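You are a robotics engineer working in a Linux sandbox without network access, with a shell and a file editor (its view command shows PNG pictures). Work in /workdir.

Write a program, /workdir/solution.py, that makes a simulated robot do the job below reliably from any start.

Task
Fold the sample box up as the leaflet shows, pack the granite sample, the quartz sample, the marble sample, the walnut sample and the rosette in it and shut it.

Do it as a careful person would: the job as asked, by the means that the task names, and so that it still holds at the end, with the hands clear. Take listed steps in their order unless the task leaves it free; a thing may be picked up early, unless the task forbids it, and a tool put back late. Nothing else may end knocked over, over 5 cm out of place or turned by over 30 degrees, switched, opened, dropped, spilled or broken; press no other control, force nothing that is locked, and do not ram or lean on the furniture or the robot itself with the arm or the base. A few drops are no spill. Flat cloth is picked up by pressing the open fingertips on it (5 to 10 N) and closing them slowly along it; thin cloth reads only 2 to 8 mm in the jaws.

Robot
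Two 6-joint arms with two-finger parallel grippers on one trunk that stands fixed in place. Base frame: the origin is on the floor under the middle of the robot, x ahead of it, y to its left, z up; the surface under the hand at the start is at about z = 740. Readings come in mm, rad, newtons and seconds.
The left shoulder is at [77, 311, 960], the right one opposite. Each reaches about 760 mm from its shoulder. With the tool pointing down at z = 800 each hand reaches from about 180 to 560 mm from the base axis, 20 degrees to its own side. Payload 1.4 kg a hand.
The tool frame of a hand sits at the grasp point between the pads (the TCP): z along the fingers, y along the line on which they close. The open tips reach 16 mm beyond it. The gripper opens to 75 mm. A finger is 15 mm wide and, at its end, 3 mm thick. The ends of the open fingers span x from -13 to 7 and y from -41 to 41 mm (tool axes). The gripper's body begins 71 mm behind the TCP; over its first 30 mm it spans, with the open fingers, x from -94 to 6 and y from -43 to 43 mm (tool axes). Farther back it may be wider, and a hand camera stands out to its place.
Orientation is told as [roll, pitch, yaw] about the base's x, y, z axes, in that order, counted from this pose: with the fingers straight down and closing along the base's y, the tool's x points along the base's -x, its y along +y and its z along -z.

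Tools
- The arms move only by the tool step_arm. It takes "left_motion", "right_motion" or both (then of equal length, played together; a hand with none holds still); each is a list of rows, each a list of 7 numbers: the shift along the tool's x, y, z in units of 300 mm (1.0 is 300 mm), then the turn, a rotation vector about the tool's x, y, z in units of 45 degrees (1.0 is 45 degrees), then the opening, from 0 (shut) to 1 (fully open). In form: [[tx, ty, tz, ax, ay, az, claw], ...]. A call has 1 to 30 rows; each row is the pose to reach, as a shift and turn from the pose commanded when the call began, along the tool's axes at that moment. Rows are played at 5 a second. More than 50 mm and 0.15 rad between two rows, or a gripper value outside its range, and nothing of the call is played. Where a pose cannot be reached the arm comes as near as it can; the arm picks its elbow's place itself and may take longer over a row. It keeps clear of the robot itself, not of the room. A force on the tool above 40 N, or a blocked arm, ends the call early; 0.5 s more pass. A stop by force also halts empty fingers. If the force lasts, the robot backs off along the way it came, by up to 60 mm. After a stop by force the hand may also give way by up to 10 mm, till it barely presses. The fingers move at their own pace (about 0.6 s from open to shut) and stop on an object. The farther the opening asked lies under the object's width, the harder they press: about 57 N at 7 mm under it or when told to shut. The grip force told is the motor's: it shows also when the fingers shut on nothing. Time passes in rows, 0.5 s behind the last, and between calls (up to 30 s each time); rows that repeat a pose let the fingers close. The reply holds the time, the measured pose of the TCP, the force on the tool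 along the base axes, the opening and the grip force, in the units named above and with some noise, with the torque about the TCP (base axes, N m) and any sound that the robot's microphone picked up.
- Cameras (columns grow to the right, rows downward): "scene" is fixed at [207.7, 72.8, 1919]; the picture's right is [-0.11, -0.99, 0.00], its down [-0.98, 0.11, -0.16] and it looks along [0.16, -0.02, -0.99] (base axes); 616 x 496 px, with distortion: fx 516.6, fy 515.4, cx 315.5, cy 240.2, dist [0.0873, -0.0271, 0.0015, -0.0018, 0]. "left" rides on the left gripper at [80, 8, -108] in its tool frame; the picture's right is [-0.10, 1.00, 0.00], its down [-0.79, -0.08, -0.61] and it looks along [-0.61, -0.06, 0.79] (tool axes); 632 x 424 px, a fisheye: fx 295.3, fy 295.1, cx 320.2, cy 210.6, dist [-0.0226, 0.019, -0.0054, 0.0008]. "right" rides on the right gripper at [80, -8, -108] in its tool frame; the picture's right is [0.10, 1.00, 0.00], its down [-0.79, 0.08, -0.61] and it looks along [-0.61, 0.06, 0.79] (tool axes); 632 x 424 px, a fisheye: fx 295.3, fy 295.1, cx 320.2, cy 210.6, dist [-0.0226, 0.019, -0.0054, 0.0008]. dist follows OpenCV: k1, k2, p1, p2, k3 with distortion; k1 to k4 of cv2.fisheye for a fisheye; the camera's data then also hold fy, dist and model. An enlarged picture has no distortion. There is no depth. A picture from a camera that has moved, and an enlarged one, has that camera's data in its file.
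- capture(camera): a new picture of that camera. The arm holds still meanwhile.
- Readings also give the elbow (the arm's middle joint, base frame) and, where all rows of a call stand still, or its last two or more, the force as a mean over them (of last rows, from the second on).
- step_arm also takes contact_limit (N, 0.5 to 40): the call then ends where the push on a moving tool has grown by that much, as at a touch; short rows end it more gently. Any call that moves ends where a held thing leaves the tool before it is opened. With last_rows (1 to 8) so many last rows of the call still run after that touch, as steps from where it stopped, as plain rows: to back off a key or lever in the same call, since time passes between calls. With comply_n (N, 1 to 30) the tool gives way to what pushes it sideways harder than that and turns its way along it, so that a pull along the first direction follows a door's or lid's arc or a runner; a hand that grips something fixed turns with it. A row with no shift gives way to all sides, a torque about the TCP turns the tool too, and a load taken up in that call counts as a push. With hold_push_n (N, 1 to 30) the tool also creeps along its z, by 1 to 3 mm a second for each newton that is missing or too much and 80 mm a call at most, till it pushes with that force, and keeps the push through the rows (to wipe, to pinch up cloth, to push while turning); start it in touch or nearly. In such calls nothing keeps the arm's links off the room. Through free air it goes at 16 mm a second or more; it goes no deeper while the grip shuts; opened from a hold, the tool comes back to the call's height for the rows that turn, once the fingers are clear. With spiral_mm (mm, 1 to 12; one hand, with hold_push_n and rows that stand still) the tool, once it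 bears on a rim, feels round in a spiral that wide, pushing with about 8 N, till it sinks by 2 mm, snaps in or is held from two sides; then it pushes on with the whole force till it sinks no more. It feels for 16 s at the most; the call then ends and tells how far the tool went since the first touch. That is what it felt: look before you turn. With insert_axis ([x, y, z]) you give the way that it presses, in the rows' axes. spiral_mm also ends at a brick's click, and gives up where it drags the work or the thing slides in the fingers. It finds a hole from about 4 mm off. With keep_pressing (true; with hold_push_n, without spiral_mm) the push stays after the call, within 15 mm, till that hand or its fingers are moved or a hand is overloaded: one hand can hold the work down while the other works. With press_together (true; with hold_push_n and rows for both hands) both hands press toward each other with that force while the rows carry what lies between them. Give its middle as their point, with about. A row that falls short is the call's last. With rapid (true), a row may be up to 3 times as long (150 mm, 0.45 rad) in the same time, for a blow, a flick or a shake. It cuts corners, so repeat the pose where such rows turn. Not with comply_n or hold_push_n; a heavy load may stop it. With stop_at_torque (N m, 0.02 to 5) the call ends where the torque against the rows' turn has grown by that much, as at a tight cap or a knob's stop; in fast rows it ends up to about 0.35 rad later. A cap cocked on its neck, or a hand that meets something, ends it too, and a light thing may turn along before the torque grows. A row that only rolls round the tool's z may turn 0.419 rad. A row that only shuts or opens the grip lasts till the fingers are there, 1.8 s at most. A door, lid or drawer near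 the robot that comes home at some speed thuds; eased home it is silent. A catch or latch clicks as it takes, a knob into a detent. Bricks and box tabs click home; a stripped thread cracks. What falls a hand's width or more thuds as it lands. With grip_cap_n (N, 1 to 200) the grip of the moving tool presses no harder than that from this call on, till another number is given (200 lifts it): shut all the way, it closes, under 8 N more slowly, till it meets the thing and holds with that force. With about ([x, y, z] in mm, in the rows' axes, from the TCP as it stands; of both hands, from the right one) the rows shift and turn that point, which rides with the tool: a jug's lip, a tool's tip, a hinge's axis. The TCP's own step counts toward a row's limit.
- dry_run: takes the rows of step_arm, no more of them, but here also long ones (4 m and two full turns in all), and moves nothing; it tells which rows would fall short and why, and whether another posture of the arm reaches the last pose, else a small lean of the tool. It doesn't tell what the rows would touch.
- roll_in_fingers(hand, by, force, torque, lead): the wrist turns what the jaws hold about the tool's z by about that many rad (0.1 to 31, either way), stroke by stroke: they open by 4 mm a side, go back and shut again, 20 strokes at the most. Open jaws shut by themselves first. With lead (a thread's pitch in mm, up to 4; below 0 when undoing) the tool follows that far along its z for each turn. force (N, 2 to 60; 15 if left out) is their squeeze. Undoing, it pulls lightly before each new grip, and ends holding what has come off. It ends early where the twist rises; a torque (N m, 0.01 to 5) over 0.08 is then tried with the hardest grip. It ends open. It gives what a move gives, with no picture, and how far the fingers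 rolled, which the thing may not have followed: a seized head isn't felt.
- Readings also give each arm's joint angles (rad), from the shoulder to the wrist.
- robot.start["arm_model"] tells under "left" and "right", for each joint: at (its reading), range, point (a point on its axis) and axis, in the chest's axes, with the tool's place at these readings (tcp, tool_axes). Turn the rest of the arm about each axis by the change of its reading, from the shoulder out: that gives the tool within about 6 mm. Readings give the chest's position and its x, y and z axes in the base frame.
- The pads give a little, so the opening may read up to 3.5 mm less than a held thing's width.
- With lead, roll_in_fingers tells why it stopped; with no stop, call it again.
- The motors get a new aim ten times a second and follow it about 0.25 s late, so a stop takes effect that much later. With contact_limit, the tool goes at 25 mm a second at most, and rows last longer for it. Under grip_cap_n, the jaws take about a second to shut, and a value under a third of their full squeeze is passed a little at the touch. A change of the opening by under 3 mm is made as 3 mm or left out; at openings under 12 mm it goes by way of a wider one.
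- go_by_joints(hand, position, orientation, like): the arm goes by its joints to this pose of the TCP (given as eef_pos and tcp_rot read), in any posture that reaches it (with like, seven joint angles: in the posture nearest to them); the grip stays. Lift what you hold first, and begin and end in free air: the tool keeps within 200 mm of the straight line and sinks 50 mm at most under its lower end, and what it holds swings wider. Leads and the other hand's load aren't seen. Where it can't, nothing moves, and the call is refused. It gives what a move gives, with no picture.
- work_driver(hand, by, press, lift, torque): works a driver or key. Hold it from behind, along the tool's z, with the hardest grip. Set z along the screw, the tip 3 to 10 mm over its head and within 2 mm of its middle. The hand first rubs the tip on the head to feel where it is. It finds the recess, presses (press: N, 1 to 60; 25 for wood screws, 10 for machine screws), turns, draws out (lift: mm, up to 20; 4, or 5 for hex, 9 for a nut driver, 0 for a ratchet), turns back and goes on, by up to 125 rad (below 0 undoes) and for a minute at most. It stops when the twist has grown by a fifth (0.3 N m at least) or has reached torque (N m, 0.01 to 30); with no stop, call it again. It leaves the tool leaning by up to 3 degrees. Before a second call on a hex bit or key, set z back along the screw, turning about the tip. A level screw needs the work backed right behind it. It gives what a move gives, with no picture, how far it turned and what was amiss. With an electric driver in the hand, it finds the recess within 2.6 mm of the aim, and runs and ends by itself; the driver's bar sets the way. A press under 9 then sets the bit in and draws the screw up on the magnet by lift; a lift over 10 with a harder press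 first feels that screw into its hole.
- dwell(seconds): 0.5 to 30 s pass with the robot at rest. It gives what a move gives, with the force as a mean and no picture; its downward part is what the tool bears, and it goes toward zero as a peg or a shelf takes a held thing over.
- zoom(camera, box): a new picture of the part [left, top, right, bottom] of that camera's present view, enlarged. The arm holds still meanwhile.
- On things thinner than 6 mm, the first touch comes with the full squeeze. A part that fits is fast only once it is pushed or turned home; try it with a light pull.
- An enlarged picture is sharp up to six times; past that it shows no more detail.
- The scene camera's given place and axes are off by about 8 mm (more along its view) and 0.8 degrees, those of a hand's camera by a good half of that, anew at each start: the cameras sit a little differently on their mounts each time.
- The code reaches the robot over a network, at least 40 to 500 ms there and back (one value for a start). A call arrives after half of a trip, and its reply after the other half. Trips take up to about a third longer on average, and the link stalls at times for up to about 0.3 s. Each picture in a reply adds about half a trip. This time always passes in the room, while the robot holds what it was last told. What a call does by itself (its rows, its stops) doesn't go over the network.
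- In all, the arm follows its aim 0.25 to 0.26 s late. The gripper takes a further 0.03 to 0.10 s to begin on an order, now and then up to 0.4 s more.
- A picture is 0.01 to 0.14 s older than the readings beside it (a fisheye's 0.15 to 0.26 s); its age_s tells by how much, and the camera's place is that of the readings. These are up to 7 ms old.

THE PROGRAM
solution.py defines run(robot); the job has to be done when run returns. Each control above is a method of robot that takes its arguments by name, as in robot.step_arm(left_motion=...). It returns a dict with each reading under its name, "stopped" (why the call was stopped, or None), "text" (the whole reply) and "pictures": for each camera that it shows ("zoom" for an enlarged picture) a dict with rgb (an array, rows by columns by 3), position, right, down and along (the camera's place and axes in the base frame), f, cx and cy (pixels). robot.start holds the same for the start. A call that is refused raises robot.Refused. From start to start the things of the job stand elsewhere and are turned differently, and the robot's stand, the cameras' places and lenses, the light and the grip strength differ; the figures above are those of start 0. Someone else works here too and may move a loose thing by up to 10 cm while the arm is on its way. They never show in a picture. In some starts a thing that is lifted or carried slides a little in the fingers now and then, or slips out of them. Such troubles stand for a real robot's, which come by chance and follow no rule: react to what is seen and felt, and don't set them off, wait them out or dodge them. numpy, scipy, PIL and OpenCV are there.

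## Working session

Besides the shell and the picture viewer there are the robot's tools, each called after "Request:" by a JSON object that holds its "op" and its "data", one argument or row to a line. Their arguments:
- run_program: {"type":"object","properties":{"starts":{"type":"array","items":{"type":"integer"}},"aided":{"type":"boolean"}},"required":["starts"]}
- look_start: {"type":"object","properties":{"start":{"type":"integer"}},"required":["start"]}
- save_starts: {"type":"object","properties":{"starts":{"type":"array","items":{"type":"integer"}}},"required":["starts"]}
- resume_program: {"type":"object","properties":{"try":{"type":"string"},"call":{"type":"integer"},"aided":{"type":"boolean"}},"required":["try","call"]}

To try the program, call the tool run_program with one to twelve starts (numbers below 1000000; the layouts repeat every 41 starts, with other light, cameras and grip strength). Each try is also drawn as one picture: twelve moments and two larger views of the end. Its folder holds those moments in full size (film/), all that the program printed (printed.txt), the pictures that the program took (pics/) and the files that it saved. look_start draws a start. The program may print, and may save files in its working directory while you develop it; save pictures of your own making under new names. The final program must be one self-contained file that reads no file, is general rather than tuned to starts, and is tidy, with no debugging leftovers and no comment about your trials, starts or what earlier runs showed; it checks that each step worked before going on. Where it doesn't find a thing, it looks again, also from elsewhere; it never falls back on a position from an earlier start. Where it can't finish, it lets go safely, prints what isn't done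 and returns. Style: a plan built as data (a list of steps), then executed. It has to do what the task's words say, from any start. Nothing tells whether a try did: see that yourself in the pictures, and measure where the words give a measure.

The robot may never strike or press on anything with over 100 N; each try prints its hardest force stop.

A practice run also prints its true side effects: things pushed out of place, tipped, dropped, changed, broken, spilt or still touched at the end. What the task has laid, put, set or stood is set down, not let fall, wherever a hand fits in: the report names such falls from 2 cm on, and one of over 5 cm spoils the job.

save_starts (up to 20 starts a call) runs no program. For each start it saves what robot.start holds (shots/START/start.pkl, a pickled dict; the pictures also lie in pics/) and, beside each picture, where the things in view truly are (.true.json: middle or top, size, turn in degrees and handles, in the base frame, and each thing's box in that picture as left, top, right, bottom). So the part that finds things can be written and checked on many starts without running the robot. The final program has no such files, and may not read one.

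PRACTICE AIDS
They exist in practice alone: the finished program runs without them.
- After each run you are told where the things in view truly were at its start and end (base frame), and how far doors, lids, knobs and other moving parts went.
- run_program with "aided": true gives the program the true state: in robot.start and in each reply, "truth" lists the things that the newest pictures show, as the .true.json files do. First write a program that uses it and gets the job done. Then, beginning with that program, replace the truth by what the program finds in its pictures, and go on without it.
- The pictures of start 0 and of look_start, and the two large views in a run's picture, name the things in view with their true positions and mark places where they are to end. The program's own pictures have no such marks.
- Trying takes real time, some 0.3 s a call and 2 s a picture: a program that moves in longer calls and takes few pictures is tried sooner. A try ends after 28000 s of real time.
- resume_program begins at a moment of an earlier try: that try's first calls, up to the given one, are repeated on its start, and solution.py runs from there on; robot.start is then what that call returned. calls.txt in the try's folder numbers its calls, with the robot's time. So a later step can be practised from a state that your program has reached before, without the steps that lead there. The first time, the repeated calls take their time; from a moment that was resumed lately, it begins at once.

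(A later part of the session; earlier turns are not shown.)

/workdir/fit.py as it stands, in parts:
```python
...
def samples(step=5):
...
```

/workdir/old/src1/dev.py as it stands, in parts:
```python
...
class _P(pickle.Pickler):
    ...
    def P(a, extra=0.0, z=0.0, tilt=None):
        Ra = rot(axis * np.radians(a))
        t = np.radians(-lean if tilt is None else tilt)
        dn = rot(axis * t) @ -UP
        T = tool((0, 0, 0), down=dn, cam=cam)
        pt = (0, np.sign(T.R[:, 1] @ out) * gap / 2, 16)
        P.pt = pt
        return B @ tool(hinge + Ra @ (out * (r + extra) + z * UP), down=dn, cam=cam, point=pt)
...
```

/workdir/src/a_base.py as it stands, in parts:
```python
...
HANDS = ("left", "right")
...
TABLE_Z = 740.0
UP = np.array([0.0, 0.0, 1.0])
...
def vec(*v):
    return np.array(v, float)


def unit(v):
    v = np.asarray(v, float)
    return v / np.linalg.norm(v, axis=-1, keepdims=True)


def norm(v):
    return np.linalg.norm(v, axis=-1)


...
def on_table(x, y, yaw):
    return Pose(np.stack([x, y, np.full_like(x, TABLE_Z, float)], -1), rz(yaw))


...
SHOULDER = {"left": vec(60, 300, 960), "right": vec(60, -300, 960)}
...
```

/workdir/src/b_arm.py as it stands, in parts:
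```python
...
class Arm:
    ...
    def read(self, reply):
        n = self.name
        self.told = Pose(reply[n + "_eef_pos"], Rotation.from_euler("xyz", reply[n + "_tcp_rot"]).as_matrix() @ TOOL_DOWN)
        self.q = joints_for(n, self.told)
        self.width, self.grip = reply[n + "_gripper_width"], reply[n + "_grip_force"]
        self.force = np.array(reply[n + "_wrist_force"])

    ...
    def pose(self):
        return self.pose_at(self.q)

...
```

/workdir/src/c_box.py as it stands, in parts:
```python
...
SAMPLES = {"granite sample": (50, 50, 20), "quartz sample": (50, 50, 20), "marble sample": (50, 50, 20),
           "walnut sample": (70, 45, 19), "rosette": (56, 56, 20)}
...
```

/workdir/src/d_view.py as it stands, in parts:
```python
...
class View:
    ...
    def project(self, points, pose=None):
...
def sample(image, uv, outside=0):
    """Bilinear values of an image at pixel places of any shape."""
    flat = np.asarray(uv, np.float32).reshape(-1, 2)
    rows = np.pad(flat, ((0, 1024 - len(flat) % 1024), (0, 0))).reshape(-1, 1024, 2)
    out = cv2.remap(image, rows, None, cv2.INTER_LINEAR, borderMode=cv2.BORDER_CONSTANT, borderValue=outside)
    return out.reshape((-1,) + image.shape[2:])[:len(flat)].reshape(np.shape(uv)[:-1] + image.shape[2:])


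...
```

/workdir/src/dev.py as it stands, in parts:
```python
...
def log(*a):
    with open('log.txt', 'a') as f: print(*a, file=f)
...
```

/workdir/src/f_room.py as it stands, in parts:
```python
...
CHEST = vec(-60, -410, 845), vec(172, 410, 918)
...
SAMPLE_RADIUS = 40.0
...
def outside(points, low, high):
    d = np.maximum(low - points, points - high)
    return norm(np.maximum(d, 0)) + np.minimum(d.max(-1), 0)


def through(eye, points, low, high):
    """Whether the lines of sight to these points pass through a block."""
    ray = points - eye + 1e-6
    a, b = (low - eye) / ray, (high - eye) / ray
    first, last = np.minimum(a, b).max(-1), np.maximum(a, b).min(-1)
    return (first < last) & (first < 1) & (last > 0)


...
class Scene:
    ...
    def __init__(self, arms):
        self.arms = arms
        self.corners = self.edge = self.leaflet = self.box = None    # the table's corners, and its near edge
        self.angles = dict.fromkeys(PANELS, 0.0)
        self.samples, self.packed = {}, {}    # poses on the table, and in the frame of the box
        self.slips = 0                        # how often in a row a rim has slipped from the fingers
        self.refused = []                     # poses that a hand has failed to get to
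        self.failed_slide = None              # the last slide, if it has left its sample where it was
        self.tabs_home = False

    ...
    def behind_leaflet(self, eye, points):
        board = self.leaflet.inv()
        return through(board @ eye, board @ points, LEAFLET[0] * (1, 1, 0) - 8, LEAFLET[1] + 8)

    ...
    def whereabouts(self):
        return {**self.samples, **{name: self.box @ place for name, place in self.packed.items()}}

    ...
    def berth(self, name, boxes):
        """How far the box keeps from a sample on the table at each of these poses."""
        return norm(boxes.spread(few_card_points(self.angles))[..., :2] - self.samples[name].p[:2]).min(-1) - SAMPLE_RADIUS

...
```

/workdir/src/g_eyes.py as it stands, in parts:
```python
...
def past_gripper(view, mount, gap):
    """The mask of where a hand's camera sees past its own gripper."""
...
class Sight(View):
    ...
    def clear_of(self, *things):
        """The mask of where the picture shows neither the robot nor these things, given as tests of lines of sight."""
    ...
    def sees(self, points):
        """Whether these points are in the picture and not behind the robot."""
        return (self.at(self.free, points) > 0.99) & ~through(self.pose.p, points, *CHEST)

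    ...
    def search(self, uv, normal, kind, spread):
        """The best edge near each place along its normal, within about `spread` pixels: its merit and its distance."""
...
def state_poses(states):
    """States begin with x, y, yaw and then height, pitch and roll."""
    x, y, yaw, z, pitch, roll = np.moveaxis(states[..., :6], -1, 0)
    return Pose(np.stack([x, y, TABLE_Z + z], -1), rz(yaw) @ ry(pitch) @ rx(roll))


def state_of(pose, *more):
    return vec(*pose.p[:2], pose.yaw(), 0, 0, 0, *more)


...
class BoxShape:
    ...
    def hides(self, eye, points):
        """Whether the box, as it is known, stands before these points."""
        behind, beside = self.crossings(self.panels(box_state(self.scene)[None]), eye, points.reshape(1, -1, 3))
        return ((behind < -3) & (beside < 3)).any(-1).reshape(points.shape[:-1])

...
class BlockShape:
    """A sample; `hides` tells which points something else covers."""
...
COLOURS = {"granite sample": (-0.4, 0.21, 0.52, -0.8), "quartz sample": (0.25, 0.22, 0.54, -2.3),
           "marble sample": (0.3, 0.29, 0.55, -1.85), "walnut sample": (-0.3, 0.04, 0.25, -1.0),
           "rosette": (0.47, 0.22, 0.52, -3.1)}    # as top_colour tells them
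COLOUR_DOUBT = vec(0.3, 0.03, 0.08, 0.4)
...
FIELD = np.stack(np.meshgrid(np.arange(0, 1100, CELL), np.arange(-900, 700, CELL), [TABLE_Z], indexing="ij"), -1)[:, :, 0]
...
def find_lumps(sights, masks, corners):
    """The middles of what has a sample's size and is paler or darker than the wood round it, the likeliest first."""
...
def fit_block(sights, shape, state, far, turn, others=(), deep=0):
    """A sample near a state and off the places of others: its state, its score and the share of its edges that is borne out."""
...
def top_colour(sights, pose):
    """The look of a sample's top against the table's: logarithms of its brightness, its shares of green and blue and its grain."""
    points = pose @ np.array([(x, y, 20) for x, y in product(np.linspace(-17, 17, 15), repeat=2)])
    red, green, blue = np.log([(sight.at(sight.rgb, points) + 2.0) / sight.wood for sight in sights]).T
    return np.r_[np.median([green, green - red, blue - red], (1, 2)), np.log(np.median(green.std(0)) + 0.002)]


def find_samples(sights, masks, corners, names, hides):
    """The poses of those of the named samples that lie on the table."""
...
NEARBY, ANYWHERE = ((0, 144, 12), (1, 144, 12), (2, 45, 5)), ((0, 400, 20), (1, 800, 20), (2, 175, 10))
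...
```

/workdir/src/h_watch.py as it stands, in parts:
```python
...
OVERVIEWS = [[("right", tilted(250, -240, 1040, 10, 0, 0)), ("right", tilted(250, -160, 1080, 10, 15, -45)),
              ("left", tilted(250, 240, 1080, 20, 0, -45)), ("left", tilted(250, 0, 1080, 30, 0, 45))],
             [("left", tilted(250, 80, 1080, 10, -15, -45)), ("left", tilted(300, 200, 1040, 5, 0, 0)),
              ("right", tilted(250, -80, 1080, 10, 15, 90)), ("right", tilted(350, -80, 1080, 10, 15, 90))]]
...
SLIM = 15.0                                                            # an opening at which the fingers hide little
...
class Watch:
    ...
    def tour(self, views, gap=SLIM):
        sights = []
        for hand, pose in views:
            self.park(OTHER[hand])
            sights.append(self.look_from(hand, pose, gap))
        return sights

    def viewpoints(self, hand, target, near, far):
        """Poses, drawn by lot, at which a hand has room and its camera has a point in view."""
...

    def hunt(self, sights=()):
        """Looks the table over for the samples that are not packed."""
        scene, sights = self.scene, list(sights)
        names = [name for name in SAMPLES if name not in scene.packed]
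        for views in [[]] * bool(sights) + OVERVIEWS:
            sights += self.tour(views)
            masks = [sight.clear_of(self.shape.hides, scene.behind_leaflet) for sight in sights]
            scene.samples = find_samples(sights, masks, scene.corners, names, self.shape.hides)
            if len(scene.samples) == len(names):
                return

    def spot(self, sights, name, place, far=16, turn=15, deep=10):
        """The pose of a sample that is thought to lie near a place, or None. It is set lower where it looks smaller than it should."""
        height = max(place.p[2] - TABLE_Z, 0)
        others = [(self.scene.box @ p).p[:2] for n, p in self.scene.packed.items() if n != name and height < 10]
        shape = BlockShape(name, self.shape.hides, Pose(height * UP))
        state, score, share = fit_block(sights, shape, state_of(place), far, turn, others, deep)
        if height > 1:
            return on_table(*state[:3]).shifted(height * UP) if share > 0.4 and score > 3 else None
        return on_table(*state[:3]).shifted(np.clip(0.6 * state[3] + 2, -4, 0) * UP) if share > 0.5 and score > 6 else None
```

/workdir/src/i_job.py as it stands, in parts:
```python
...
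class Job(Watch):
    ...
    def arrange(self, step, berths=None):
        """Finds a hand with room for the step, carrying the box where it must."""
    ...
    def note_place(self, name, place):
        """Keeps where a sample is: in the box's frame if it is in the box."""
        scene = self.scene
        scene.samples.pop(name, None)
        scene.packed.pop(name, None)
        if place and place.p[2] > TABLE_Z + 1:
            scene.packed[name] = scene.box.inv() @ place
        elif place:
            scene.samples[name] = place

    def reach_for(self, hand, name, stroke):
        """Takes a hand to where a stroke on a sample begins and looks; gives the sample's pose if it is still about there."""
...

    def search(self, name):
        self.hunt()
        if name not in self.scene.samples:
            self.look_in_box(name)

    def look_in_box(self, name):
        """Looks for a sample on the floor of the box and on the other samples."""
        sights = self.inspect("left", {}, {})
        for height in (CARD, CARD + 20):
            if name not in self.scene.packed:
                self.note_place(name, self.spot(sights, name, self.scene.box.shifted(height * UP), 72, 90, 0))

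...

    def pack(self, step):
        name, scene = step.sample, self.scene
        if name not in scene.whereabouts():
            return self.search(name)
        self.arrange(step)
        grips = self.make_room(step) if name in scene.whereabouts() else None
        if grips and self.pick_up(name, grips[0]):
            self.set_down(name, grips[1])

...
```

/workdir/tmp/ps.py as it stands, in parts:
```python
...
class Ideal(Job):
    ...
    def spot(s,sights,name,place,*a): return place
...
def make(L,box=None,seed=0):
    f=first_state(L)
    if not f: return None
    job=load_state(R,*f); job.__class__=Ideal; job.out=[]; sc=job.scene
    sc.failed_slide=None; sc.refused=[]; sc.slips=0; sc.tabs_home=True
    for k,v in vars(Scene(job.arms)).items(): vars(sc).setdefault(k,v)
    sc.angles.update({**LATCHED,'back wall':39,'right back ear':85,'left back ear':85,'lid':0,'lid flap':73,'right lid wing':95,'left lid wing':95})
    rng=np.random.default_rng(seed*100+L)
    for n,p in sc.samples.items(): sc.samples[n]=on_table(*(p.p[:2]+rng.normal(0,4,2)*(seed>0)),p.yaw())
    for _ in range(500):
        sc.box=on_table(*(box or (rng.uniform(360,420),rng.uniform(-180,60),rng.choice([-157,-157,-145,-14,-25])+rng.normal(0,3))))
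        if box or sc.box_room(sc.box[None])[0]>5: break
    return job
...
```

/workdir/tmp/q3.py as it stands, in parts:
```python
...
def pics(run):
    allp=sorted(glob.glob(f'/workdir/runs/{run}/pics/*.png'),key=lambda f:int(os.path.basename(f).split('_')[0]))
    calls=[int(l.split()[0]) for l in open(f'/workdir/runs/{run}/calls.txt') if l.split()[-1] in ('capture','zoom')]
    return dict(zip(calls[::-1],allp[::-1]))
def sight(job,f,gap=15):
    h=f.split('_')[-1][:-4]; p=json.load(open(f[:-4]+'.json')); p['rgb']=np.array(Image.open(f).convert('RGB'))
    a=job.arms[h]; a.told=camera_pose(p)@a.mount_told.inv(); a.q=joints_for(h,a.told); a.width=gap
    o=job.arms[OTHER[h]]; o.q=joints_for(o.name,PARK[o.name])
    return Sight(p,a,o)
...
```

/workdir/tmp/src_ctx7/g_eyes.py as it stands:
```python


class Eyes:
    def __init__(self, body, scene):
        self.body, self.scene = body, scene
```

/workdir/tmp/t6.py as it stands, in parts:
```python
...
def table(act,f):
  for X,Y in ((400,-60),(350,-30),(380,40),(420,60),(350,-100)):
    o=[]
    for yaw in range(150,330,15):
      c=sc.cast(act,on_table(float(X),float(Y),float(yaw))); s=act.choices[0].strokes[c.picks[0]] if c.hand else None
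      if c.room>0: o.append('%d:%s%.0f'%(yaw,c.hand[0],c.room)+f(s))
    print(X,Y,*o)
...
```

View /workdir/tmp/a.png

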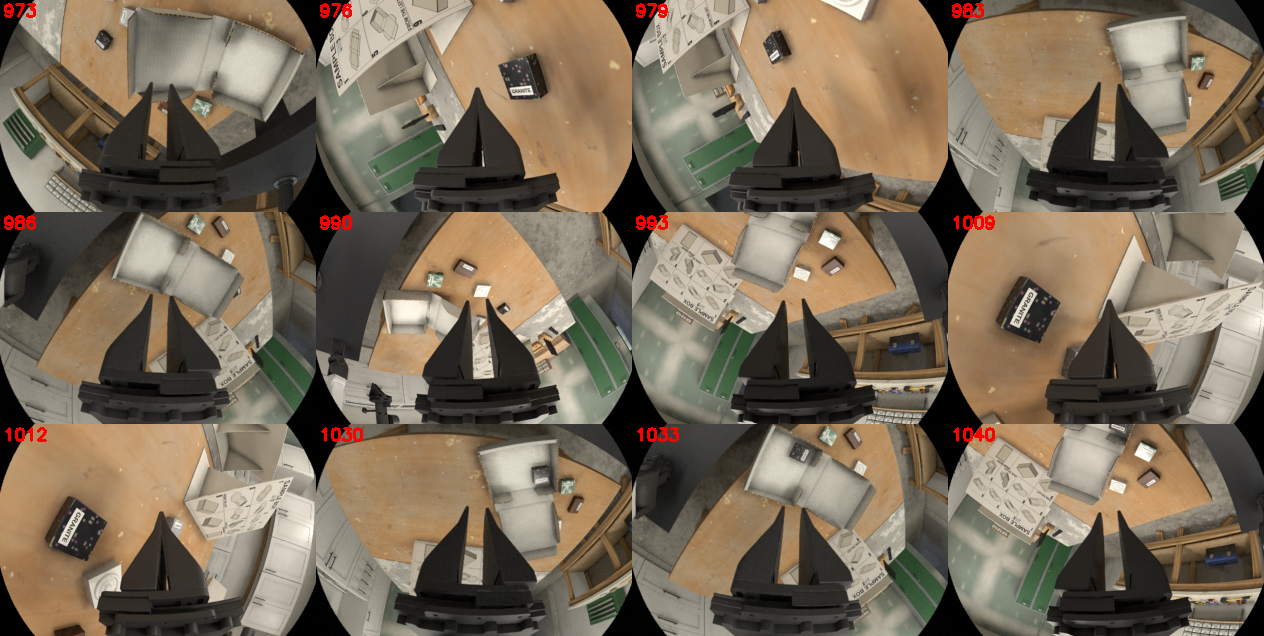

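```bash
cd /workdir; cat > tmp/q4.py <<'E'
exec(open('/workdir/tmp/q3.py').read().split("if __name__=='__main__':\n    job=make(6")[0])
job=make(6,(305.6,-116.1,-68.3)); sc=job.scene; P=pics('118_start211')
for cs2,names in (((983,986,990,993),SAMPLES),((983,986,990,993,996,999,1003,1006),SAMPLES),((1030,1033,1037,1040),list(SAMPLES)[1:])):
    S=[sight(job,P[c]) for c in cs2]
    F=find_samples(S,[s.clear_of(job.shape.hides,sc.behind_leaflet) for s in S],sc.corners,list(names),job.shape.hides)
    print({n:state_of(p)[:3] for n,p in F.items()})
E
timeout 550 python3 tmp/q4.py; grep -n "^def find_lumps" -A62 src/g_eyes.py
```

```text
{'walnut sample': array([401.1, 149.7,   4. ]), 'marble sample': array([335. ,  64.7,  17.5])}
{'walnut sample': array([400.1, 151.9,   5. ]), 'marble sample': array([332.6,  62.9,  20.9]), 'quartz sample': array([516.3, 107.5,  26.5])}
{'walnut sample': array([401.1, 150.1,   3.6]), 'marble sample': array([333.2,  63.7,  20.2])}
350:def find_lumps(sights, masks, corners):
351-    """The middles of what has a sample's size and is paler or darker than the wood round it, the likeliest first."""
352-    points = FIELD + 12 * UP
353-    on_top = ((points[..., :2] > corners[0]) & (points[..., :2] < corners[1])).all(-1)
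354-    seen = np.array([on_top * sight.at(mask, points) * (400 / norm(points - sight.pose.p)) ** 2 for sight, mask in zip(sights, masks)])
355-    shade = np.array([np.log(sight.at(sight.rgb, points)[..., 0] + 10.0) - np.log(sight.wood[0]) for sight in sights])
356-    shade, wood = ((seen * a).sum(0) / (seen.sum(0) + 1e-6) for a in (shade, [sight.at(sight.table, points) for sight in sights]))
357-    radius = CELL * norm(np.moveaxis(np.mgrid[-13:14, -13:14], 0, -1))
358-    disc, ring = (np.float32(where / where.sum()) for where in (radius < 24, (radius > 50) & (radius < 62)))
359-    wood *= np.clip(1.3 + 3.5 * (shade - cv2.filter2D(shade * wood, -1, ring) / (cv2.filter2D(wood, -1, ring) + 0.01)), 0, 1)
360-    fit = cv2.filter2D(seen.any(0) - wood, -1, disc) * np.sqrt(np.abs(cv2.filter2D(wood, -1, ring)))
361-    found = (fit > 0.35) & (fit == ndimage.maximum_filter(fit, 15))
362-    return FIELD[found][np.argsort(-fit[found]), :2]
363-
364-
365-def fit_block(sights, shape, state, far, turn, others=(), deep=0):
366-    """A sample near a state and off the places of others: its state, its score and the share of its edges that is borne out."""
367-    states = around(state, (0, far, 4), (1, far, 4), (2, turn, 7.5), (3, deep, 5))
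368-    nearest = np.min([norm(states[:, :2] - other) for other in others] + [np.full(len(states), 99)], 0)
369-    states = states[nearest >= min(40, nearest.max())]
370-    state = states[(scores(sights, shape, states, 3.5, 2) - unlikely(states[:, 3], 10)).argmax()]
371-    state = polish(sights, shape, state, state, vec(10, 10, 15, 1 + deep / 2, 0.3, 0.3))[0]
372-    merit, shown = borne_out(sights, shape, state)
373-    return state, scores(sights, shape, state[None], 1.6)[0], merit.sum() / (3 + shown.sum())
374-
375-
376-def top_colour(sights, pose):
377-    """The look of a sample's top against the table's: logarithms of its brightness, its shares of green and blue and its grain."""
378-    points = pose @ np.array([(x, y, 20) for x, y in product(np.linspace(-17, 17, 15), repeat=2)])
379-    red, green, blue = np.log([(sight.at(sight.rgb, points) + 2.0) / sight.wood for sight in sights]).T
380-    return np.r_[np.median([green, green - red, blue - red], (1, 2)), np.log(np.median(green.std(0)) + 0.002)]
381-
382-
383-def find_samples(sights, masks, corners, names, hides):
384-    """The poses of those of the named samples that lie on the table."""
385-    found = []
386-    for middle in find_lumps(sights, masks, corners)[:len(names) + 4]:
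387-        round_it = vec(*middle, TABLE_Z + 20) + 30 * np.r_[np.eye(3)[:2], -np.eye(3)[:2]]
388-        near = sorted((s for s in sights if s.sees(round_it).all()), key=lambda s: norm(s.pose.p - round_it[0]))[:3]
389-        fits = {SAMPLES[name]: name for name in names if near}
390-        fits = {size: fit_block(near, BlockShape(name, hides), vec(*middle, 0, 0, 0, 0), 28, 45 if size[0] == size[1] else 90)
391-                for size, name in fits.items()}
392-        for name in names if near else ():
393-            state, score, _ = fits[SAMPLES[name]]
394-            unlike = (((top_colour(near, state_poses(state)) - COLOURS[name]) / COLOUR_DOUBT) ** 2).sum()
395-            if score > 4.5 * len(near) and unlike < 30:
396-                found.append((score / len(near) - 2 * np.log1p(unlike), name, on_table(*state[:3])))
397-    places = {}
398-    for _, name, place in sorted(found, key=lambda f: -f[0]):
399-        if name not in places and all(norm(place.p - other.p) > 44 for other in places.values()):
400-            places[name] = place
401-    return places
402-
403-
404-NEARBY, ANYWHERE = ((0, 144, 12), (1, 144, 12), (2, 45, 5)), ((0, 400, 20), (1, 800, 20), (2, 175, 10))
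405-
406-
407-def rough_places(sights, scene, prior, ranges):
408-    """The states round a prior at which the box covers the most white and the least wood."""
409-    states, card = around(prior, *ranges), card_points(dict(zip(JOINTED, prior[6:])))
410-    states = states[outside(states[:, :2], *scene.corners) <= max(outside(prior[:2], *scene.corners), 0)]
411-    shown, fit = [s.clear_of(scene.behind_leaflet) * (s.white - 2 * s.table) for s in sights], []
412-    for part in np.array_split(states, len(states) // 3000 + 1):
```

```bash
cd /workdir; python3 - <<'E'
import glob,re
for d in sorted(glob.glob('runs/11[46]_start*')+glob.glob('runs/109_start*')):
    step=''; M={int(l.split()[0]):l for l in open(d+'/moves.txt')}
    for l in open(d+'/log.txt'):
        m=re.search(r'\] step (\d+) (.*)',l)
        if m: step=m[1]+' '+m[2][:22]
        m=re.match(r'\s+<(\d+) step_arm (\S+) (\d+) rows: stopped in row (\d+).*the force',l)
        if m:
            n=int(m[1]); f=lambda k:re.sub(r'\s+',' ',re.sub(r'\.\d*','',M.get(k,'')[:95])).split('stop')[0]
            prev=max([k for k in M if k<n])
            print(d[5:].replace('start',''),step,'row %s/%s'%(m[4],m[3]),'|',f(prev),'STOP' if 'stopped' in M[prev] else '','|',f(n))
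E
python3 - <<'E'
calls=[l.split() for l in open('/workdir/runs/118_start211/calls.txt')]
t0=0; out=[]
for c in calls:
    t=float(c[1])
    if 1400<t<2335 and c[3]!='dwell': out.append('%s:%.1f%s'%(c[0],t-t0,'C'*(c[3]=='capture')))
    t0=t
print(' '.join(out))
E
```

```text
109_67 2 fold the right side up row 5/10 | 155 r tip [123 45 71] goal [121 45 71] F [-2 2 -1 ] w 66/66 g 0   | 161 r tip [123 44 4] goal [123 44 4] F [0 0 1] w 58/59 g 0 
109_67 29 shut the lid row 2/22 | 702 r tip [ 32 -75 51] goal [ 30 -75 55] F [-1 -0 7] w 0/0 g 41   | 705 l tip [-115 218 7] goal [-115 218 7] F [-1 -1 2] w 0/0 g 0 sto
109_67 29 shut the lid (try 2) row 4/21 | 728 r tip [ 31 -77 57] goal [ 32 -78 56 ] F [-1 3 8] w 0/0 g 44   | 731 l tip [-109 230 11] goal [-109 230 11] F [-1 1 0] w 0/0 g 0 sto
109_67 29 shut the lid (try 3) row 2/21 | 753 r tip [ 33 -73 49] goal [ 31 -75 56 ] F [-1 4 5] w 0/0 g 44   | 756 l tip [-113 224 5] goal [-113 224 5] F [-0 -1 2] w 0/0 g 0 sto
109_67 29 shut the lid (try 4) row 3/22 | 787 r tip [ 30 -76 51] goal [ 31 -74 55] F [-1 0 8] w 0/0 g 44   | 794 l tip [-116 216 -1] goal [-116 216 -1] F [ 0 1 -0] w 0/0 g 0 sto
109_67 29 shut the lid (try 5) row 3/22 | 816 r tip [ 32 -76 52] goal [ 31 -74 55] F [-0 1 7] w 0/0 g 44   | 823 l tip [-111 227 -1 ] goal [-111 227 -1 ] F [ 0 2 -0] w 0/0 g 0 sto
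109_67 29 shut the lid (try 5) row 9/13 | 827 l tip [-126 87 172 ] goal [-128 88 175] F [ 1 -1 -2] w 0/0 g 0   | 
114_70 0 fold the left side up  row 4/4 | 77 r tip [-121 -0 -0] goal [-123 -0 0] F [-0 -0 22] w 51/0 g 13   | 78 r tip [-122 2 10] goal [-122 2 10] F [-0 -0 0] w 46/0 g 0 sto
114_70 3 fold the right side up row 6/30 | 127 r tip [122 -0 68] goal [122 0 71 ] F [-4 1 -2] w 63/64 g 0   | 133 r tip [127 39 4] goal [127 39 4] F [1 0 1] w 34/0 g 0 
114_73 9 crease the right lid w row 13/30 | 190 r tip [116 226 68] goal [114 225 68] F [-0 -0 -1] w 54/55 g 0   | 196 r tip [101 206 27] goal [101 206 27] F [ 1 -0 1] w 2/0 g 26 
114_76 23 roll the inner wall in row 6/6 | 496 l tip [ 36 -69 26] goal [ 42 -68 40] F [ 3 2 22] w 33/33 g 5   | 498 l tip [ 29 -83 20] goal [ 29 -83 20] F [ 6 -8 3 ] w 8/0 g 57 
116_149 1 fold the left side up row 15/30 | 91 l tip [-122 -0 72 ] goal [-121 -0 71 ] F [-2 1 -1] w 63/64 g 0   | 97 l tip [-92 -48 36] goal [-92 -48 36] F [ 0 -0 1] w 2/0 g 56 
116_149 23 roll the inner wall in row 2/6 | 643 r tip [-34 -53 45] goal [-42 -66 50] F [-0 0 14] w 40/38 g 13   | 645 r tip [-33 -66 28] goal [-33 -66 28] F [-0 0 1] w 37/34 g 1 
116_154 23 roll the inner wall in row 8/10 | 732 l tip [-43 -49 55] goal [-43 -49 55] F [-1 0 0] w 38/38 g 2  STOP | 734 l tip [-32 -70 31] goal [-32 -70 31] F [-0 1 -0] w 39/38 g 2 
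609:3.4 611:0.1C 612:28.6 613:0.1C 614:8.1 615:1.9 616:2.3 617:2.8 619:0.2C 620:4.0 621:0.1C 622:1.9 623:1.3 624:1.2 625:2.7 626:2.9 627:0.2C 628:3.1 629:1.9 630:3.9 631:1.6 632:2.0 633:3.0 634:2.9 635:2.0 636:2.0 637:3.2 638:3.5 639:2.3 640:2.4 641:3.3 642:3.5 644:1.8 646:1.9 648:1.8 650:2.0 651:1.6 652:1.3 654:0.9 655:0.8 657:0.9 658:0.8 660:0.9 661:0.8 663:0.8 664:0.9 666:0.9 667:0.8 669:0.8 670:0.9 672:0.9 673:0.9 675:0.9 676:0.8 678:0.9 679:0.8 681:0.9 682:0.8 684:0.8 685:0.9 687:0.8 688:1.0 690:0.9 691:0.9 693:0.9 694:0.8 696:0.8 697:0.8 699:2.3 700:4.2 701:3.2 702:3.8 704:0.1C 705:2.1 707:0.1C 708:16.3 709:2.3 711:0.2C 712:32.5 713:0.1C 714:5.1 715:2.7 716:3.6 718:0.1C 719:3.7 720:0.2C 721:1.9 722:1.3 723:2.7 724:2.9 725:0.2C 726:3.0 727:1.6 728:3.9 729:1.6 730:2.1 731:2.6 732:2.9 733:2.0 734:3.8 735:3.4 736:3.5 737:2.0 738:4.6 739:3.3 740:4.4 742:1.9 744:1.9 746:1.8 747:0.9 748:1.2 750:0.8 751:0.9 753:0.9 754:0.8 756:0.8 757:0.9 759:0.8 760:0.9 762:0.9 763:0.9 765:0.9 766:0.9 768:1.0 769:0.8 771:0.8 772:0.9 774:0.9 775:0.8 777:0.9 778:0.8 780:0.8 781:0.9 783:0.9 784:0.8 786:0.8 787:0.8 789:0.8 790:0.9 792:0.9 793:0.9 795:2.4 796:5.1 797:3.1 798:2.0 800:1.5 802:0.2C 803:3.2 804:2.0 806:0.1C 807:12.9 809:0.2C 810:31.7 811:0.2C 812:1.9 813:2.7 814:3.1 815:0.1C 816:3.1 817:1.5 818:3.9 819:1.5 820:2.1 821:2.5 822:3.0 823:2.1 824:3.7 825:3.4 826:3.5 827:2.1 828:2.8 829:3.3 830:4.3 832:1.9 834:1.9 836:1.8 837:0.9 838:1.2 840:1.3 841:0.9 843:0.9 844:1.4 846:1.4 847:1.3 849:0.9 850:0.9 852:0.9 853:1.4 855:1.5 856:0.9 858:1.4 859:1.3 861:1.3 862:1.4 864:1.3 865:1.4 867:1.4 868:1.4 870:0.9 871:0.8 873:0.9 874:1.3 876:1.3 877:0.9 879:0.9 880:1.0 882:0.9 883:1.4 885:2.4 886:5.1 887:2.7 888:1.7 890:1.5 892:0.1C 893:3.6 894:2.1 896:0.2C 897:13.3 899:0.2C 900:14.7 902:0.1C 903:2.1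 905:0.2C 906:2.7 907:1.9 909:0.1C 910:2.6 912:0.1C 913:32.7 914:2.1 916:0.2C 917:32.5 918:0.1C 919:6.2 920:2.3 921:2.7 923:0.1C 924:3.7 926:1.0 927:0.2C 928:1.8 929:2.8 930:2.7 931:0.1C 932:3.1 933:1.4 934:3.9 935:1.5 936:2.0 937:2.6 938:2.9 939:2.0 940:2.0 941:3.8 942:3.4 943:2.1 944:3.0 945:3.3 946:3.0 948:1.8 950:2.7 951:0.8 952:1.3 954:1.5 956:2.2 957:3.7 958:3.3 959:2.2 961:0.2C 962:1.7 964:0.1C
```

```bash
cd /workdir; cat > tmp/rz.py <<'E'
import glob,re,sys
for d in sorted(sum((glob.glob('/workdir/runs/%s_start*'%r) for r in sys.argv[1:]),[])):
    L=open(d+'/log.txt').read().split('\n'); M=[l for l in open(d+'/moves.txt')]
    heads=[(i,int(re.match(r'\[(\d+)',l)[1])) for i,l in enumerate(L) if re.match(r'\[\d+ ',l)]
    for (i,a),(j,b) in zip(heads,heads[1:]):
        if 'roll the inner' not in L[i]: continue
        m=[re.match(r'  begin (.) Roll\((.*?)\)',l) for l in L[i:j]]; m=[x for x in m if x]
        if not m: continue
        h=m[0][1]; rows=[]
        for l in M:
            n=int(l.split()[0])
            if a<n<=b and l.split()[1]==h:
                t,g,F=[list(map(float,x.split())) for x in re.findall(r'\[(.*?)\]',l)[:3]]; w,gap=map(float,re.search(r'w ([\d.]+)/(\d+)',l).groups())
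                rows.append((t,g,F,w,gap,'!' if 'force on' in l else 'b' if 'blocked' in l else 'h' if 'held' in l else ''))
        k=[i for i,r in enumerate(rows) if r[4]==48]
        ok='FW=90' in L[j-1]; c=' '.join(L[i:j]).count('click')
        if not k: print(d[14:].replace('start',''),'no stand'); continue
        k=k[0]; be=rows[k-1]; seq=[]
        for r in rows[k+1:]:
            seq.append('%.0f,%.0f%s'%(r[0][1],r[0][2],r[5]))
            if r[4]==0: seq[-1]='P'+seq[-1]+'w%.0f'%r[3]; break
        print(d[14:].replace('start',''),'OK ' if ok else 'BAD',h,re.sub('[a-z=]','',m[0][2]),'beak %.0f,%.0f(%.0f)'%(be[0][1],be[0][2],be[1][1]),'roll %.0f,%.0f%s|'%(*rows[k][0][1:],rows[k][5]),' '.join(seq).replace('-',''))
E
python3 tmp/rz.py 114 116
```

```text
114_65 OK  l -1,-58,0,39 beak -79,52(-86) roll -54,54| 56,55 57,52 58,48 67,28 P71,23w9
114_66 OK  l 1,58,0,39 beak -77,52(-81) roll -62,50| 64,45 68,43h 70,44h 74,24 P84,14w9
114_68 OK  l -1,-42,12,39 beak -75,49(-80) roll -59,51| 62,45 70,29 P78,18w8
114_69 OK  l -1,-58,12,40 beak -76,51(-80) roll -63,51| 63,46 70,32 P71,23w23
114_70 OK  l -1,-58,0,37 beak -76,50(-73) roll -63,52| 62,53 63,51 64,50 64,49 64,47 64,45 65,43 P88,19w22
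114_71 OK  l -1,-58,0,38 beak -77,51(-80) roll -61,50| 62,53 63,51 63,50 63,48 63,46 64,45 64,42 67,34 P76,23w19
114_73 OK  l -1,-58,0,37 beak -78,50(-80) roll -61,50| 62,50 63,48 65,44 69,32 P70,24w20
114_75 BAD l -1,-42,0,37 beak -79,50(-78) roll -59,54| 53,52 48,61b 52,66b 56,69b 60,70b 63,70b 66,69b 67,70b 71,68b 77,57 73,55 72,55 72,55 72,55 P68,49w0
114_75 OK  l -1,-42,12,47 beak -76,51(-78) roll -59,52| 58,47 59,44 61,32h P70,24w18
114_76 OK  l 1,42,-12,37 beak -76,51(-81) roll -63,51| 64,46 64,46h 70,27 P83,20!w9
114_77 OK  l -1,-58,0,39 beak -77,52(-82) roll -60,51| 59,50 59,47 60,45 57,47h 63,31 P90,15w9
114_78 OK  l -1,-58,12,38 beak -77,50(-73) roll -66,53| 61,49 62,47 62,46 63,44 65,43 68,35h 78,21h P89,11w9
116_122 OK  l 1,42,-12,37 beak -76,49(-80) roll -62,50| 63,45 66,35 P70,27w27
116_123 OK  l -1,-58,0,39 beak -76,52(-78) roll -61,51| 61,50 62,48 63,46 63,44 70,31 P77,25w9
116_124 BAD l -1,-42,12,38 beak -77,51(-80) roll -60,51| 60,49 62,46 66,36 72,27 P78,21w8
116_124 OK  l -1,-58,12,47 beak -78,48(-78) roll -67,43| 64,44 66,35h 77,13 P88,6w9
116_125 OK  l 1,42,-12,39 beak -76,52(-82) roll -64,52| 65,48 68,37 70,30 P77,25w18
116_126 BAD l -1,-42,0,37 beak -80,51(-78) roll -63,54| 58,51 62,46 64,42 65,40 67,38 P41,79w8
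116_126 BAD l 1,42,-12,48 beak -77,45(-78) roll -64,43| 62,39 P73,22w25
116_126 no stand
116_126 OK  l 1,42,-12,51 beak -78,46(-78) roll -64,47| 58,44 59,42 60,40 84,6 P76,2w9
116_133 OK  l -1,-42,12,36 beak -77,52(-80) roll -60,53| 61,50 62,47 59,46h 64,27 P78,16w8
116_137 OK  l -1,-42,12,37 beak -77,50(-85) roll -58,52| 62,48 65,38 P73,26w22
116_141 no stand
116_141 OK  l 1,42,-12,47 beak -76,53(-81) roll -62,53| 62,51 63,45 66,35 P70,28w19
116_142 OK  l -1,-58,0,38 beak -76,52(-78) roll -62,52| 63,50 64,48 65,46 70,32 P74,25w14
116_149 BAD r -1,-42,-12,40 beak -75,52(-83) roll -63,52| 63,46 67,34 P74,16w37
116_149 OK  r -1,-42,-12,50 beak -77,50(-78) roll -62,47h| 53,45 67,28! P77,17w9
116_154 BAD l -1,-58,0,39 beak -76,52(-79) roll -57,52| 56,52 57,51 58,50 58,48 59,47 60,45 68,31 P78,24w10
116_154 OK  l -1,-42,12,50 beak -75,48(-75) roll -61,46h| 50,56b 70,32! P86,17w18
```

```bash
cd /workdir; sed -n 1,38p src/d_view.py; sed -n 1,31p src/g_eyes.py; sed -n 62,75p src/g_eyes.py; grep -n "def hides" -A22 src/g_eyes.py; grep -n "FIELD\b.*=\|^CELL" src/g_eyes.py
```

```text
# ----------------------------------------------------------------- cameras

class View:
    """A picture with its lens and the place of its camera."""

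    def __init__(self, picture, pose=None):
        self.rgb = np.asarray(picture["rgb"])
        self.pose = camera_pose(picture) if pose is None else pose
        self.focal = vec(picture["f"], picture.get("fy", picture["f"]))
        self.centre = vec(picture["cx"], picture["cy"])
        self.model, self.dist = picture.get("model"), picture.get("dist")

    def project(self, points, pose=None):
        c = (pose or self.pose).inv() @ points
        x, y, z, k = c[..., 0], c[..., 1], c[..., 2], self.dist
        if self.model == "fisheye":
            r = np.hypot(x, y) + 1e-9
            a = np.arctan2(r, z)
            s = a * (1 + a ** 2 * (k[0] + a ** 2 * (k[1] + a ** 2 * (k[2] + a ** 2 * k[3])))) / r
            u, v = np.where(a < 1.06, x * s, -9), y * s
        else:
            z = np.maximum(z, 1e-3)
            u, v = np.clip(x / z, -1.5, 1.5), np.clip(y / z, -1.5, 1.5)
            if self.model == "radial":
                r2 = u * u + v * v
                s = 1 + r2 * (k[0] + r2 * (k[1] + r2 * k[4]))
                u, v = u * s + 2 * k[2] * u * v + k[3] * (r2 + 2 * u * u), v * s + k[2] * (r2 + 2 * v * v) + 2 * k[3] * u * v
        return np.stack([u, v], -1) * self.focal + self.centre


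def sample(image, uv, outside=0):
    """Bilinear values of an image at pixel places of any shape."""
    flat = np.asarray(uv, np.float32).reshape(-1, 2)
    rows = np.pad(flat, ((0, 1024 - len(flat) % 1024), (0, 0))).reshape(-1, 1024, 2)
    out = cv2.remap(image, rows, None, cv2.INTER_LINEAR, borderMode=cv2.BORDER_CONSTANT, borderValue=outside)
    return out.reshape((-1,) + image.shape[2:])[:len(flat)].reshape(np.shape(uv)[:-1] + image.shape[2:])


# ------------------------------------------------------------------ seeing

CARD_BLUE = 1.6    # white card has this many times the share of blue that the table's wood has


def gripper_shapes(gap):
    """Convex pieces of a gripper, in the tool's frame."""
    finger = [(6, 0, 16), (-6, 0, 16), (6, 3, 16), (-6, 3, 16), (6, 8, -12), (-34, 8, -12), (-57, 0, -35), (6, 0, -35)]
    root = [(6, 0, -12), (6, 8, -12), (-34, 8, -12), (-57, 0, -35), (-98, 0, -52), (-98, 25, -55), (6, 25, -55),
            (6, 0, -71), (6, 25, -71), (-98, 25, -71)]
    jaws = [(np.array(piece) + (0, gap / 2, 0)) * (1, s, 1) for piece in (finger, root) for s in (1, -1)]
    return jaws + [np.array(list(product((-94, 8), (-52, 52), (-71, -105))), float)]


def past_gripper(view, mount, gap):
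    """The mask of where a hand's camera sees past its own gripper."""
    own = np.zeros(view.rgb.shape[:2], np.uint8)
    for shape in gripper_shapes(gap):
        uv = view.project(np.linspace(shape[:, None], shape, 6).reshape(-1, 3), mount)
        cv2.fillConvexPoly(own, cv2.convexHull(np.int32(uv[uv[:, 0] > -500])), 1)
    free = cv2.circle(np.zeros_like(own), np.int32(view.centre), 306, 1, -1) * (1 - own)
    return cv2.erode(free, np.ones((9, 9)), borderValue=0).astype(np.float32)


def slopes(image, blur):
    image = cv2.GaussianBlur(image, (0, 0), blur)
    return np.dstack([cv2.Sobel(image, cv2.CV_32F, *d, scale=1 / 8) for d in ((1, 0), (0, 1))])


    def clear_of(self, *things):
        """The mask of where the picture shows neither the robot nor these things, given as tests of lines of sight."""
        height, width = self.free.shape
        flat = (np.mgrid[1.5:width:4, 1.5:height:4].T - self.centre) / self.focal
        angles, k = np.linspace(0, 1.4, 50), self.dist
        off = np.interp(norm(flat), angles * np.polyval([*k[3::-1], 1], angles ** 2), angles)[..., None]
        far = self.pose @ (1500 * np.concatenate([unit(flat) * np.sin(off), np.cos(off)], -1))
        covered = np.any([through(self.pose.p, far, *CHEST)] + [thing(self.pose.p, far) for thing in things], 0)
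        return self.free * cv2.resize(cv2.erode(np.float32(~covered), np.ones((3, 3))), (width, height), interpolation=cv2.INTER_NEAREST)

    def sees(self, points):
        """Whether these points are in the picture and not behind the robot."""
        return (self.at(self.free, points) > 0.99) & ~through(self.pose.p, points, *CHEST)

156:    def hides(self, eye, points):
157-        """Whether the box, as it is known, stands before these points."""
158-        behind, beside = self.crossings(self.panels(box_state(self.scene)[None]), eye, points.reshape(1, -1, 3))
159-        return ((behind < -3) & (beside < 3)).any(-1).reshape(points.shape[:-1])
160-
161-    def outline(self, states, eye, every=1):
162-        flat, out, own, mate, body = (a[::every] for a in (self.flat, self.out, self.own, self.mate, self.body))
163-        panels = self.panels(states)
164-        side = np.sign((panels.inv() @ eye[..., None, :])[..., 2] - CARD / 2)
165-        frames = panels[:, own]
166-        points, out, face = frames @ flat, (frames.R @ out[..., None])[..., 0], frames.R[..., 2]
167-        along, ray = np.cross(face, out), unit(points - eye[..., None, :])
168-        rim = unit(np.cross(along, ray)) * -side[:, own, None]
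169-        rim *= np.sign((rim * out).sum(-1))[..., None]
170-        crease = own != mate
171-        points = points + CARD / 2 * np.where(crease[:, None], rim, face * side[:, own, None])
172-        behind, beside = self.crossings(panels, eye, points)
173-        hidden = (~body & (behind < -2.5) & (beside < 1.5)).any(-1) | crease & (side[:, own] == side[:, mate])
174-        on_card = (~body & (beside < 3.5)).any(-1)
175-        on_card |= self.scene.behind_leaflet(eye[..., None, :], points + 900 * ray)
176-        cut_shows = ~crease & (-(out * ray).sum(-1) > norm(points - eye[..., None, :]) / 900)
177-        return points, along, rim, np.where(hidden, HIDDEN, np.where(on_card & ~cut_shows, WEAK, STRONG))
178-
296:CELL = 5.0
297:FIELD = np.stack(np.meshgrid(np.arange(0, 1100, CELL), np.arange(-900, 700, CELL), [TABLE_Z], indexing="ij"), -1)[:, :, 0]
```

```bash
cd /workdir; python3 - <<'E'
def sub(f,a,b):
    s=open(f).read(); assert s.count(a)==1,(f,a,s.count(a)); open(f,'w').write(s.replace(a,b))
s=open('src/h_watch.py').read()
a=s.index('    def hunt(self'); b=s.index('    def spot(self')
s=s[:a]+'''    def shown(self, hand, cameras, spots):
        """How well a hand's camera at each of these poses would show spots on the table."""
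        scene, lens, eyes = self.scene, self.lenses[hand], cameras.p[:, None]
        seen = sample(past_gripper(lens, self.arms[hand].mount, SLIM + 30), lens.project(spots, cameras[:, None]))
        hidden = through(eyes, spots, *CHEST) | [self.shape.hides(eye, spots) | scene.behind_leaflet(eye, spots) for eye in cameras.p]
        rays = eyes - spots
        return seen * ~hidden * np.minimum(unit(rays)[..., 2] * (400 / norm(rays)) ** 2, 1)

    def next_view(self, names, sights):
        """The hand and the pose that would best show where these samples may lie and no picture has shown them."""
        scene, spots = self.scene, FIELD[::7, ::7].reshape(-1, 3)
        spots = spots[(outside(spots[:, :2], *scene.corners) < 0) & (norm(spots - SHOULDER["left"]) < 820)]
        chance = 0.04 + sum(np.exp(-(norm(spots - scene.last_seen[name].p) / 110) ** 2) for name in names if name in scene.last_seen)
        chance = chance * ~self.shape.hides(scene.box.p + 3000 * UP, spots - 4 * UP) + 0.1 * chance
        for sight in sights:
            chance = chance * (1 - 0.7 * self.shown(sight.arm.name, sight.pose[None], spots)[0])
        views = [(0, *OVERVIEWS[0][len(sights) % 4])]
        for hand, target in product(HANDS, spots[self.dice.choice(len(spots), 2, p=chance ** 2 / (chance ** 2).sum())]):
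            tools = self.viewpoints(hand, target, 250, 460)[:30]
            if len(tools.p):
                gain = self.shown(hand, tools @ self.arms[hand].mount, spots) @ chance
                views.append((gain.max(), hand, tools[gain.argmax()]))
        return max(views, key=lambda view: view[0])[1:]

    def hunt(self, sights=()):
        """Looks for the samples whose places are not known: first near where they last were, then all over the table."""
        scene, sights = self.scene, list(sights)
        names = [name for name in SAMPLES if name not in scene.packed]
        for attempt in range(5):
            for _ in range(2 if attempt or not sights else 0):
                sights += self.tour([self.next_view([name for name in names if name not in scene.samples], sights)])
            masks = [sight.clear_of(self.shape.hides, scene.behind_leaflet) for sight in sights]
            scene.samples.update(find_samples(sights, masks, scene.corners, names, self.shape.hides, scene.samples))
            scene.last_seen.update(scene.samples)
            if len(scene.samples) == len(names):
                return

'''+s[b:]
open('src/h_watch.py','w').write(s)
s=open('src/g_eyes.py').read()
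a=s.index('def find_samples'); b=s.index('NEARBY, ANYWHERE')
s=s[:a]+'''def find_samples(sights, masks, corners, names, hides, known):
    """The poses of those of the named samples that lie on the table; one that is still at its known place keeps that."""
    found = []
    for middle in find_lumps(sights, masks, corners)[:len(names) + 4]:
        round_it = vec(*middle, TABLE_Z + 20) + 30 * np.r_[np.eye(3)[:2], -np.eye(3)[:2]]
        near = [s for s in sights if s.sees(round_it).all() and not hides(s.pose.p, round_it).any()]
        near = sorted(near, key=lambda s: norm(s.pose.p - round_it[0]))[:3]
        fits = {SAMPLES[name]: name for name in names if near}
        fits = {size: fit_block(near, BlockShape(name, hides), vec(*middle, 0, 0, 0, 0), 28, 45 if size[0] == size[1] else 90)
                for size, name in fits.items()}
        for name in names if near else ():
            state, score, _ = fits[SAMPLES[name]]
            unlike = (((top_colour(near, state_poses(state)) - COLOURS[name]) / COLOUR_DOUBT) ** 2).sum()
            if score > 4.5 * len(near) and unlike < 30:
                found.append((score / len(near) - 2 * np.log1p(unlike) - 3 * (name in known), name, on_table(*state[:3])))
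    places = {name: place for name, place in known.items() if any(norm(place.p - fit[2].p) < 25 for fit in found)}
    for _, name, place in sorted(found, key=lambda f: -f[0]):
        if name not in places and all(norm(place.p - other.p) > 44 for other in places.values()):
            places[name] = place
    return places


'''+s[b:]
open('src/g_eyes.py','w').write(s)
sub('src/f_room.py','''        self.slips = 0  ''','''        self.last_seen = {}                   # where each sample last lay on the table
        self.slips = 0  ''')
sub('src/f_room.py','''self.samples[name].p[:2]).min(-1) - SAMPLE_RADIUS''','''self.last_seen[name].p[:2]).min(-1) - SAMPLE_RADIUS''')
sub('src/f_room.py','''keeps from a sample on the table at each''','''keeps from a sample's place on the table at each''')
sub('src/i_job.py','''            scene.samples[name] = place

    def reach_for''','''            scene.samples[name] = scene.last_seen[name] = place

    def reach_for''')
sub('src/i_job.py','''    def search(self, name):
        self.hunt()
        if name not in self.scene.samples:
            self.look_in_box(name)
''','''    def search(self, step):
        """Looks for a sample on the table and in the box; if it is in neither, the box is taken from where it may hide it."""
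        name, scene = step.sample, self.scene
        self.hunt()
        if name not in scene.samples:
            self.look_in_box(name)
        if name not in scene.whereabouts() and name in scene.last_seen:
            self.arrange(step, {name: 130})
''')
sub('src/i_job.py','''        if name not in scene.whereabouts():
            return self.search(name)
''','''        if self.tried % 5 == 4:
            scene.samples = {}
        if name not in scene.whereabouts():
            return self.search(step)
''')
sub('src/i_job.py','''    def pack(self, step):
''','''    def pack(self, step):
        """Takes a sample to the box; after many tries at it, all samples on the table are looked for anew."""
''')
E
sed -i 's/for k,v in vars(Scene(job.arms)).items(): vars(sc).setdefault(k,v)/for k,v in vars(Scene(job.arms)).items(): vars(sc).setdefault(k,v)\n    sc.last_seen=dict(sc.samples); job.body.clock=0/' tmp/ps.py
cat > tmp/q5.py <<'E'
exec(open('/workdir/tmp/q3.py').read().split("if __name__=='__main__':\n    job=make(6")[0])
job=make(6,(305.6,-116.1,-68.3)); sc=job.scene; P=pics('118_start211')
for cs2,names in (((983,986,990,993),SAMPLES),((983,986,990,993,996,999,1003,1006),SAMPLES),((1030,1033,1037,1040),list(SAMPLES)[1:]),((1045,1050),list(SAMPLES)[1:]),((976,),SAMPLES),((1012,),SAMPLES)):
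    S=[sight(job,P[c]) for c in cs2]
    F=find_samples(S,[s.clear_of(job.shape.hides,sc.behind_leaflet) for s in S],sc.corners,list(names),job.shape.hides,{})
    print({n:state_of(p)[:3] for n,p in F.items()})
class S0: pass
for name in SAMPLES:
  S=[]
  for k in range(4):
    t=time.time(); h,pose=job.next_view([name],S); s=S0(); s.arm=job.arms[h]; s.pose=pose@s.arm.mount; S.append(s)
    print(name[:3],h,pose.p.round(),'%.2f'%job.shown(h,s.pose[None],sc.last_seen[name].p[None])[0,0],'%.1fs'%(time.time()-t),end=' | ')
  print()
E
timeout 550 python3 tmp/q5.py
```

```text
{'granite sample': array([695. ,  82.7, -13.7]), 'walnut sample': array([401.1, 149.7,   4. ]), 'rosette': array([517. , 102.9,  25.4]), 'marble sample': array([335. ,  64.7,  17.5])}
{'walnut sample': array([400.1, 151.9,   5. ]), 'marble sample': array([332.6,  62.9,  20.9]), 'granite sample': array([695.8,  83.6, -11.7]), 'rosette': array([520.7, 104.9,  26.7])}
{'walnut sample': array([401.1, 150.1,   3.6]), 'rosette': array([516.5, 102.4,  25.3]), 'marble sample': array([333.2,  63.7,  20.2])}
{'quartz sample': array([637.9, -40. ,   6.3]), 'marble sample': array([308.3, 138. ,  19.5]), 'rosette': array([449.2, 247.7,  26.7])}
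{'granite sample': array([694.5,  79.1, -11.9])}
{'granite sample': array([582.1, 179. , -10.9]), 'quartz sample': array([842.9, -73.7,  -7.3])}
gra left [562.  71. 896.] 1.00 0.6s | gra left [629. 181. 938.] 1.00 0.5s | gra left [610. 218. 947.] 0.87 0.5s | gra right [ 508. -137.  984.] 0.51 0.5s | 
qua right [668. -79. 968.] 1.00 0.7s | qua left [571.  83. 846.] 1.00 0.6s | qua left [574. 122. 928.] 0.98 0.7s | qua right [ 538. -178.  932.] 0.90 0.6s | 
mar left [398. 263. 902.] 0.91 0.7s | mar right [460. 108. 949.] 1.00 0.6s | mar right [ 472. -142.  909.] 0.00 0.5s | mar left [380. 164. 928.] 1.00 0.6s | 
wal left [323. 224. 878.] 1.00 0.6s | wal left [457. 239. 859.] 1.00 0.6s | wal right [405. 137. 957.] 1.00 0.7s | wal right [480. -58. 953.] 0.00 0.6s | 
ros left [454. 142. 887.] 1.00 0.6s | ros left [488. 161. 918.] 1.00 0.7s | ros left [457. 198. 893.] 1.00 0.6s | ros right [ 539. -119.  983.] 0.56 0.6s | 
```

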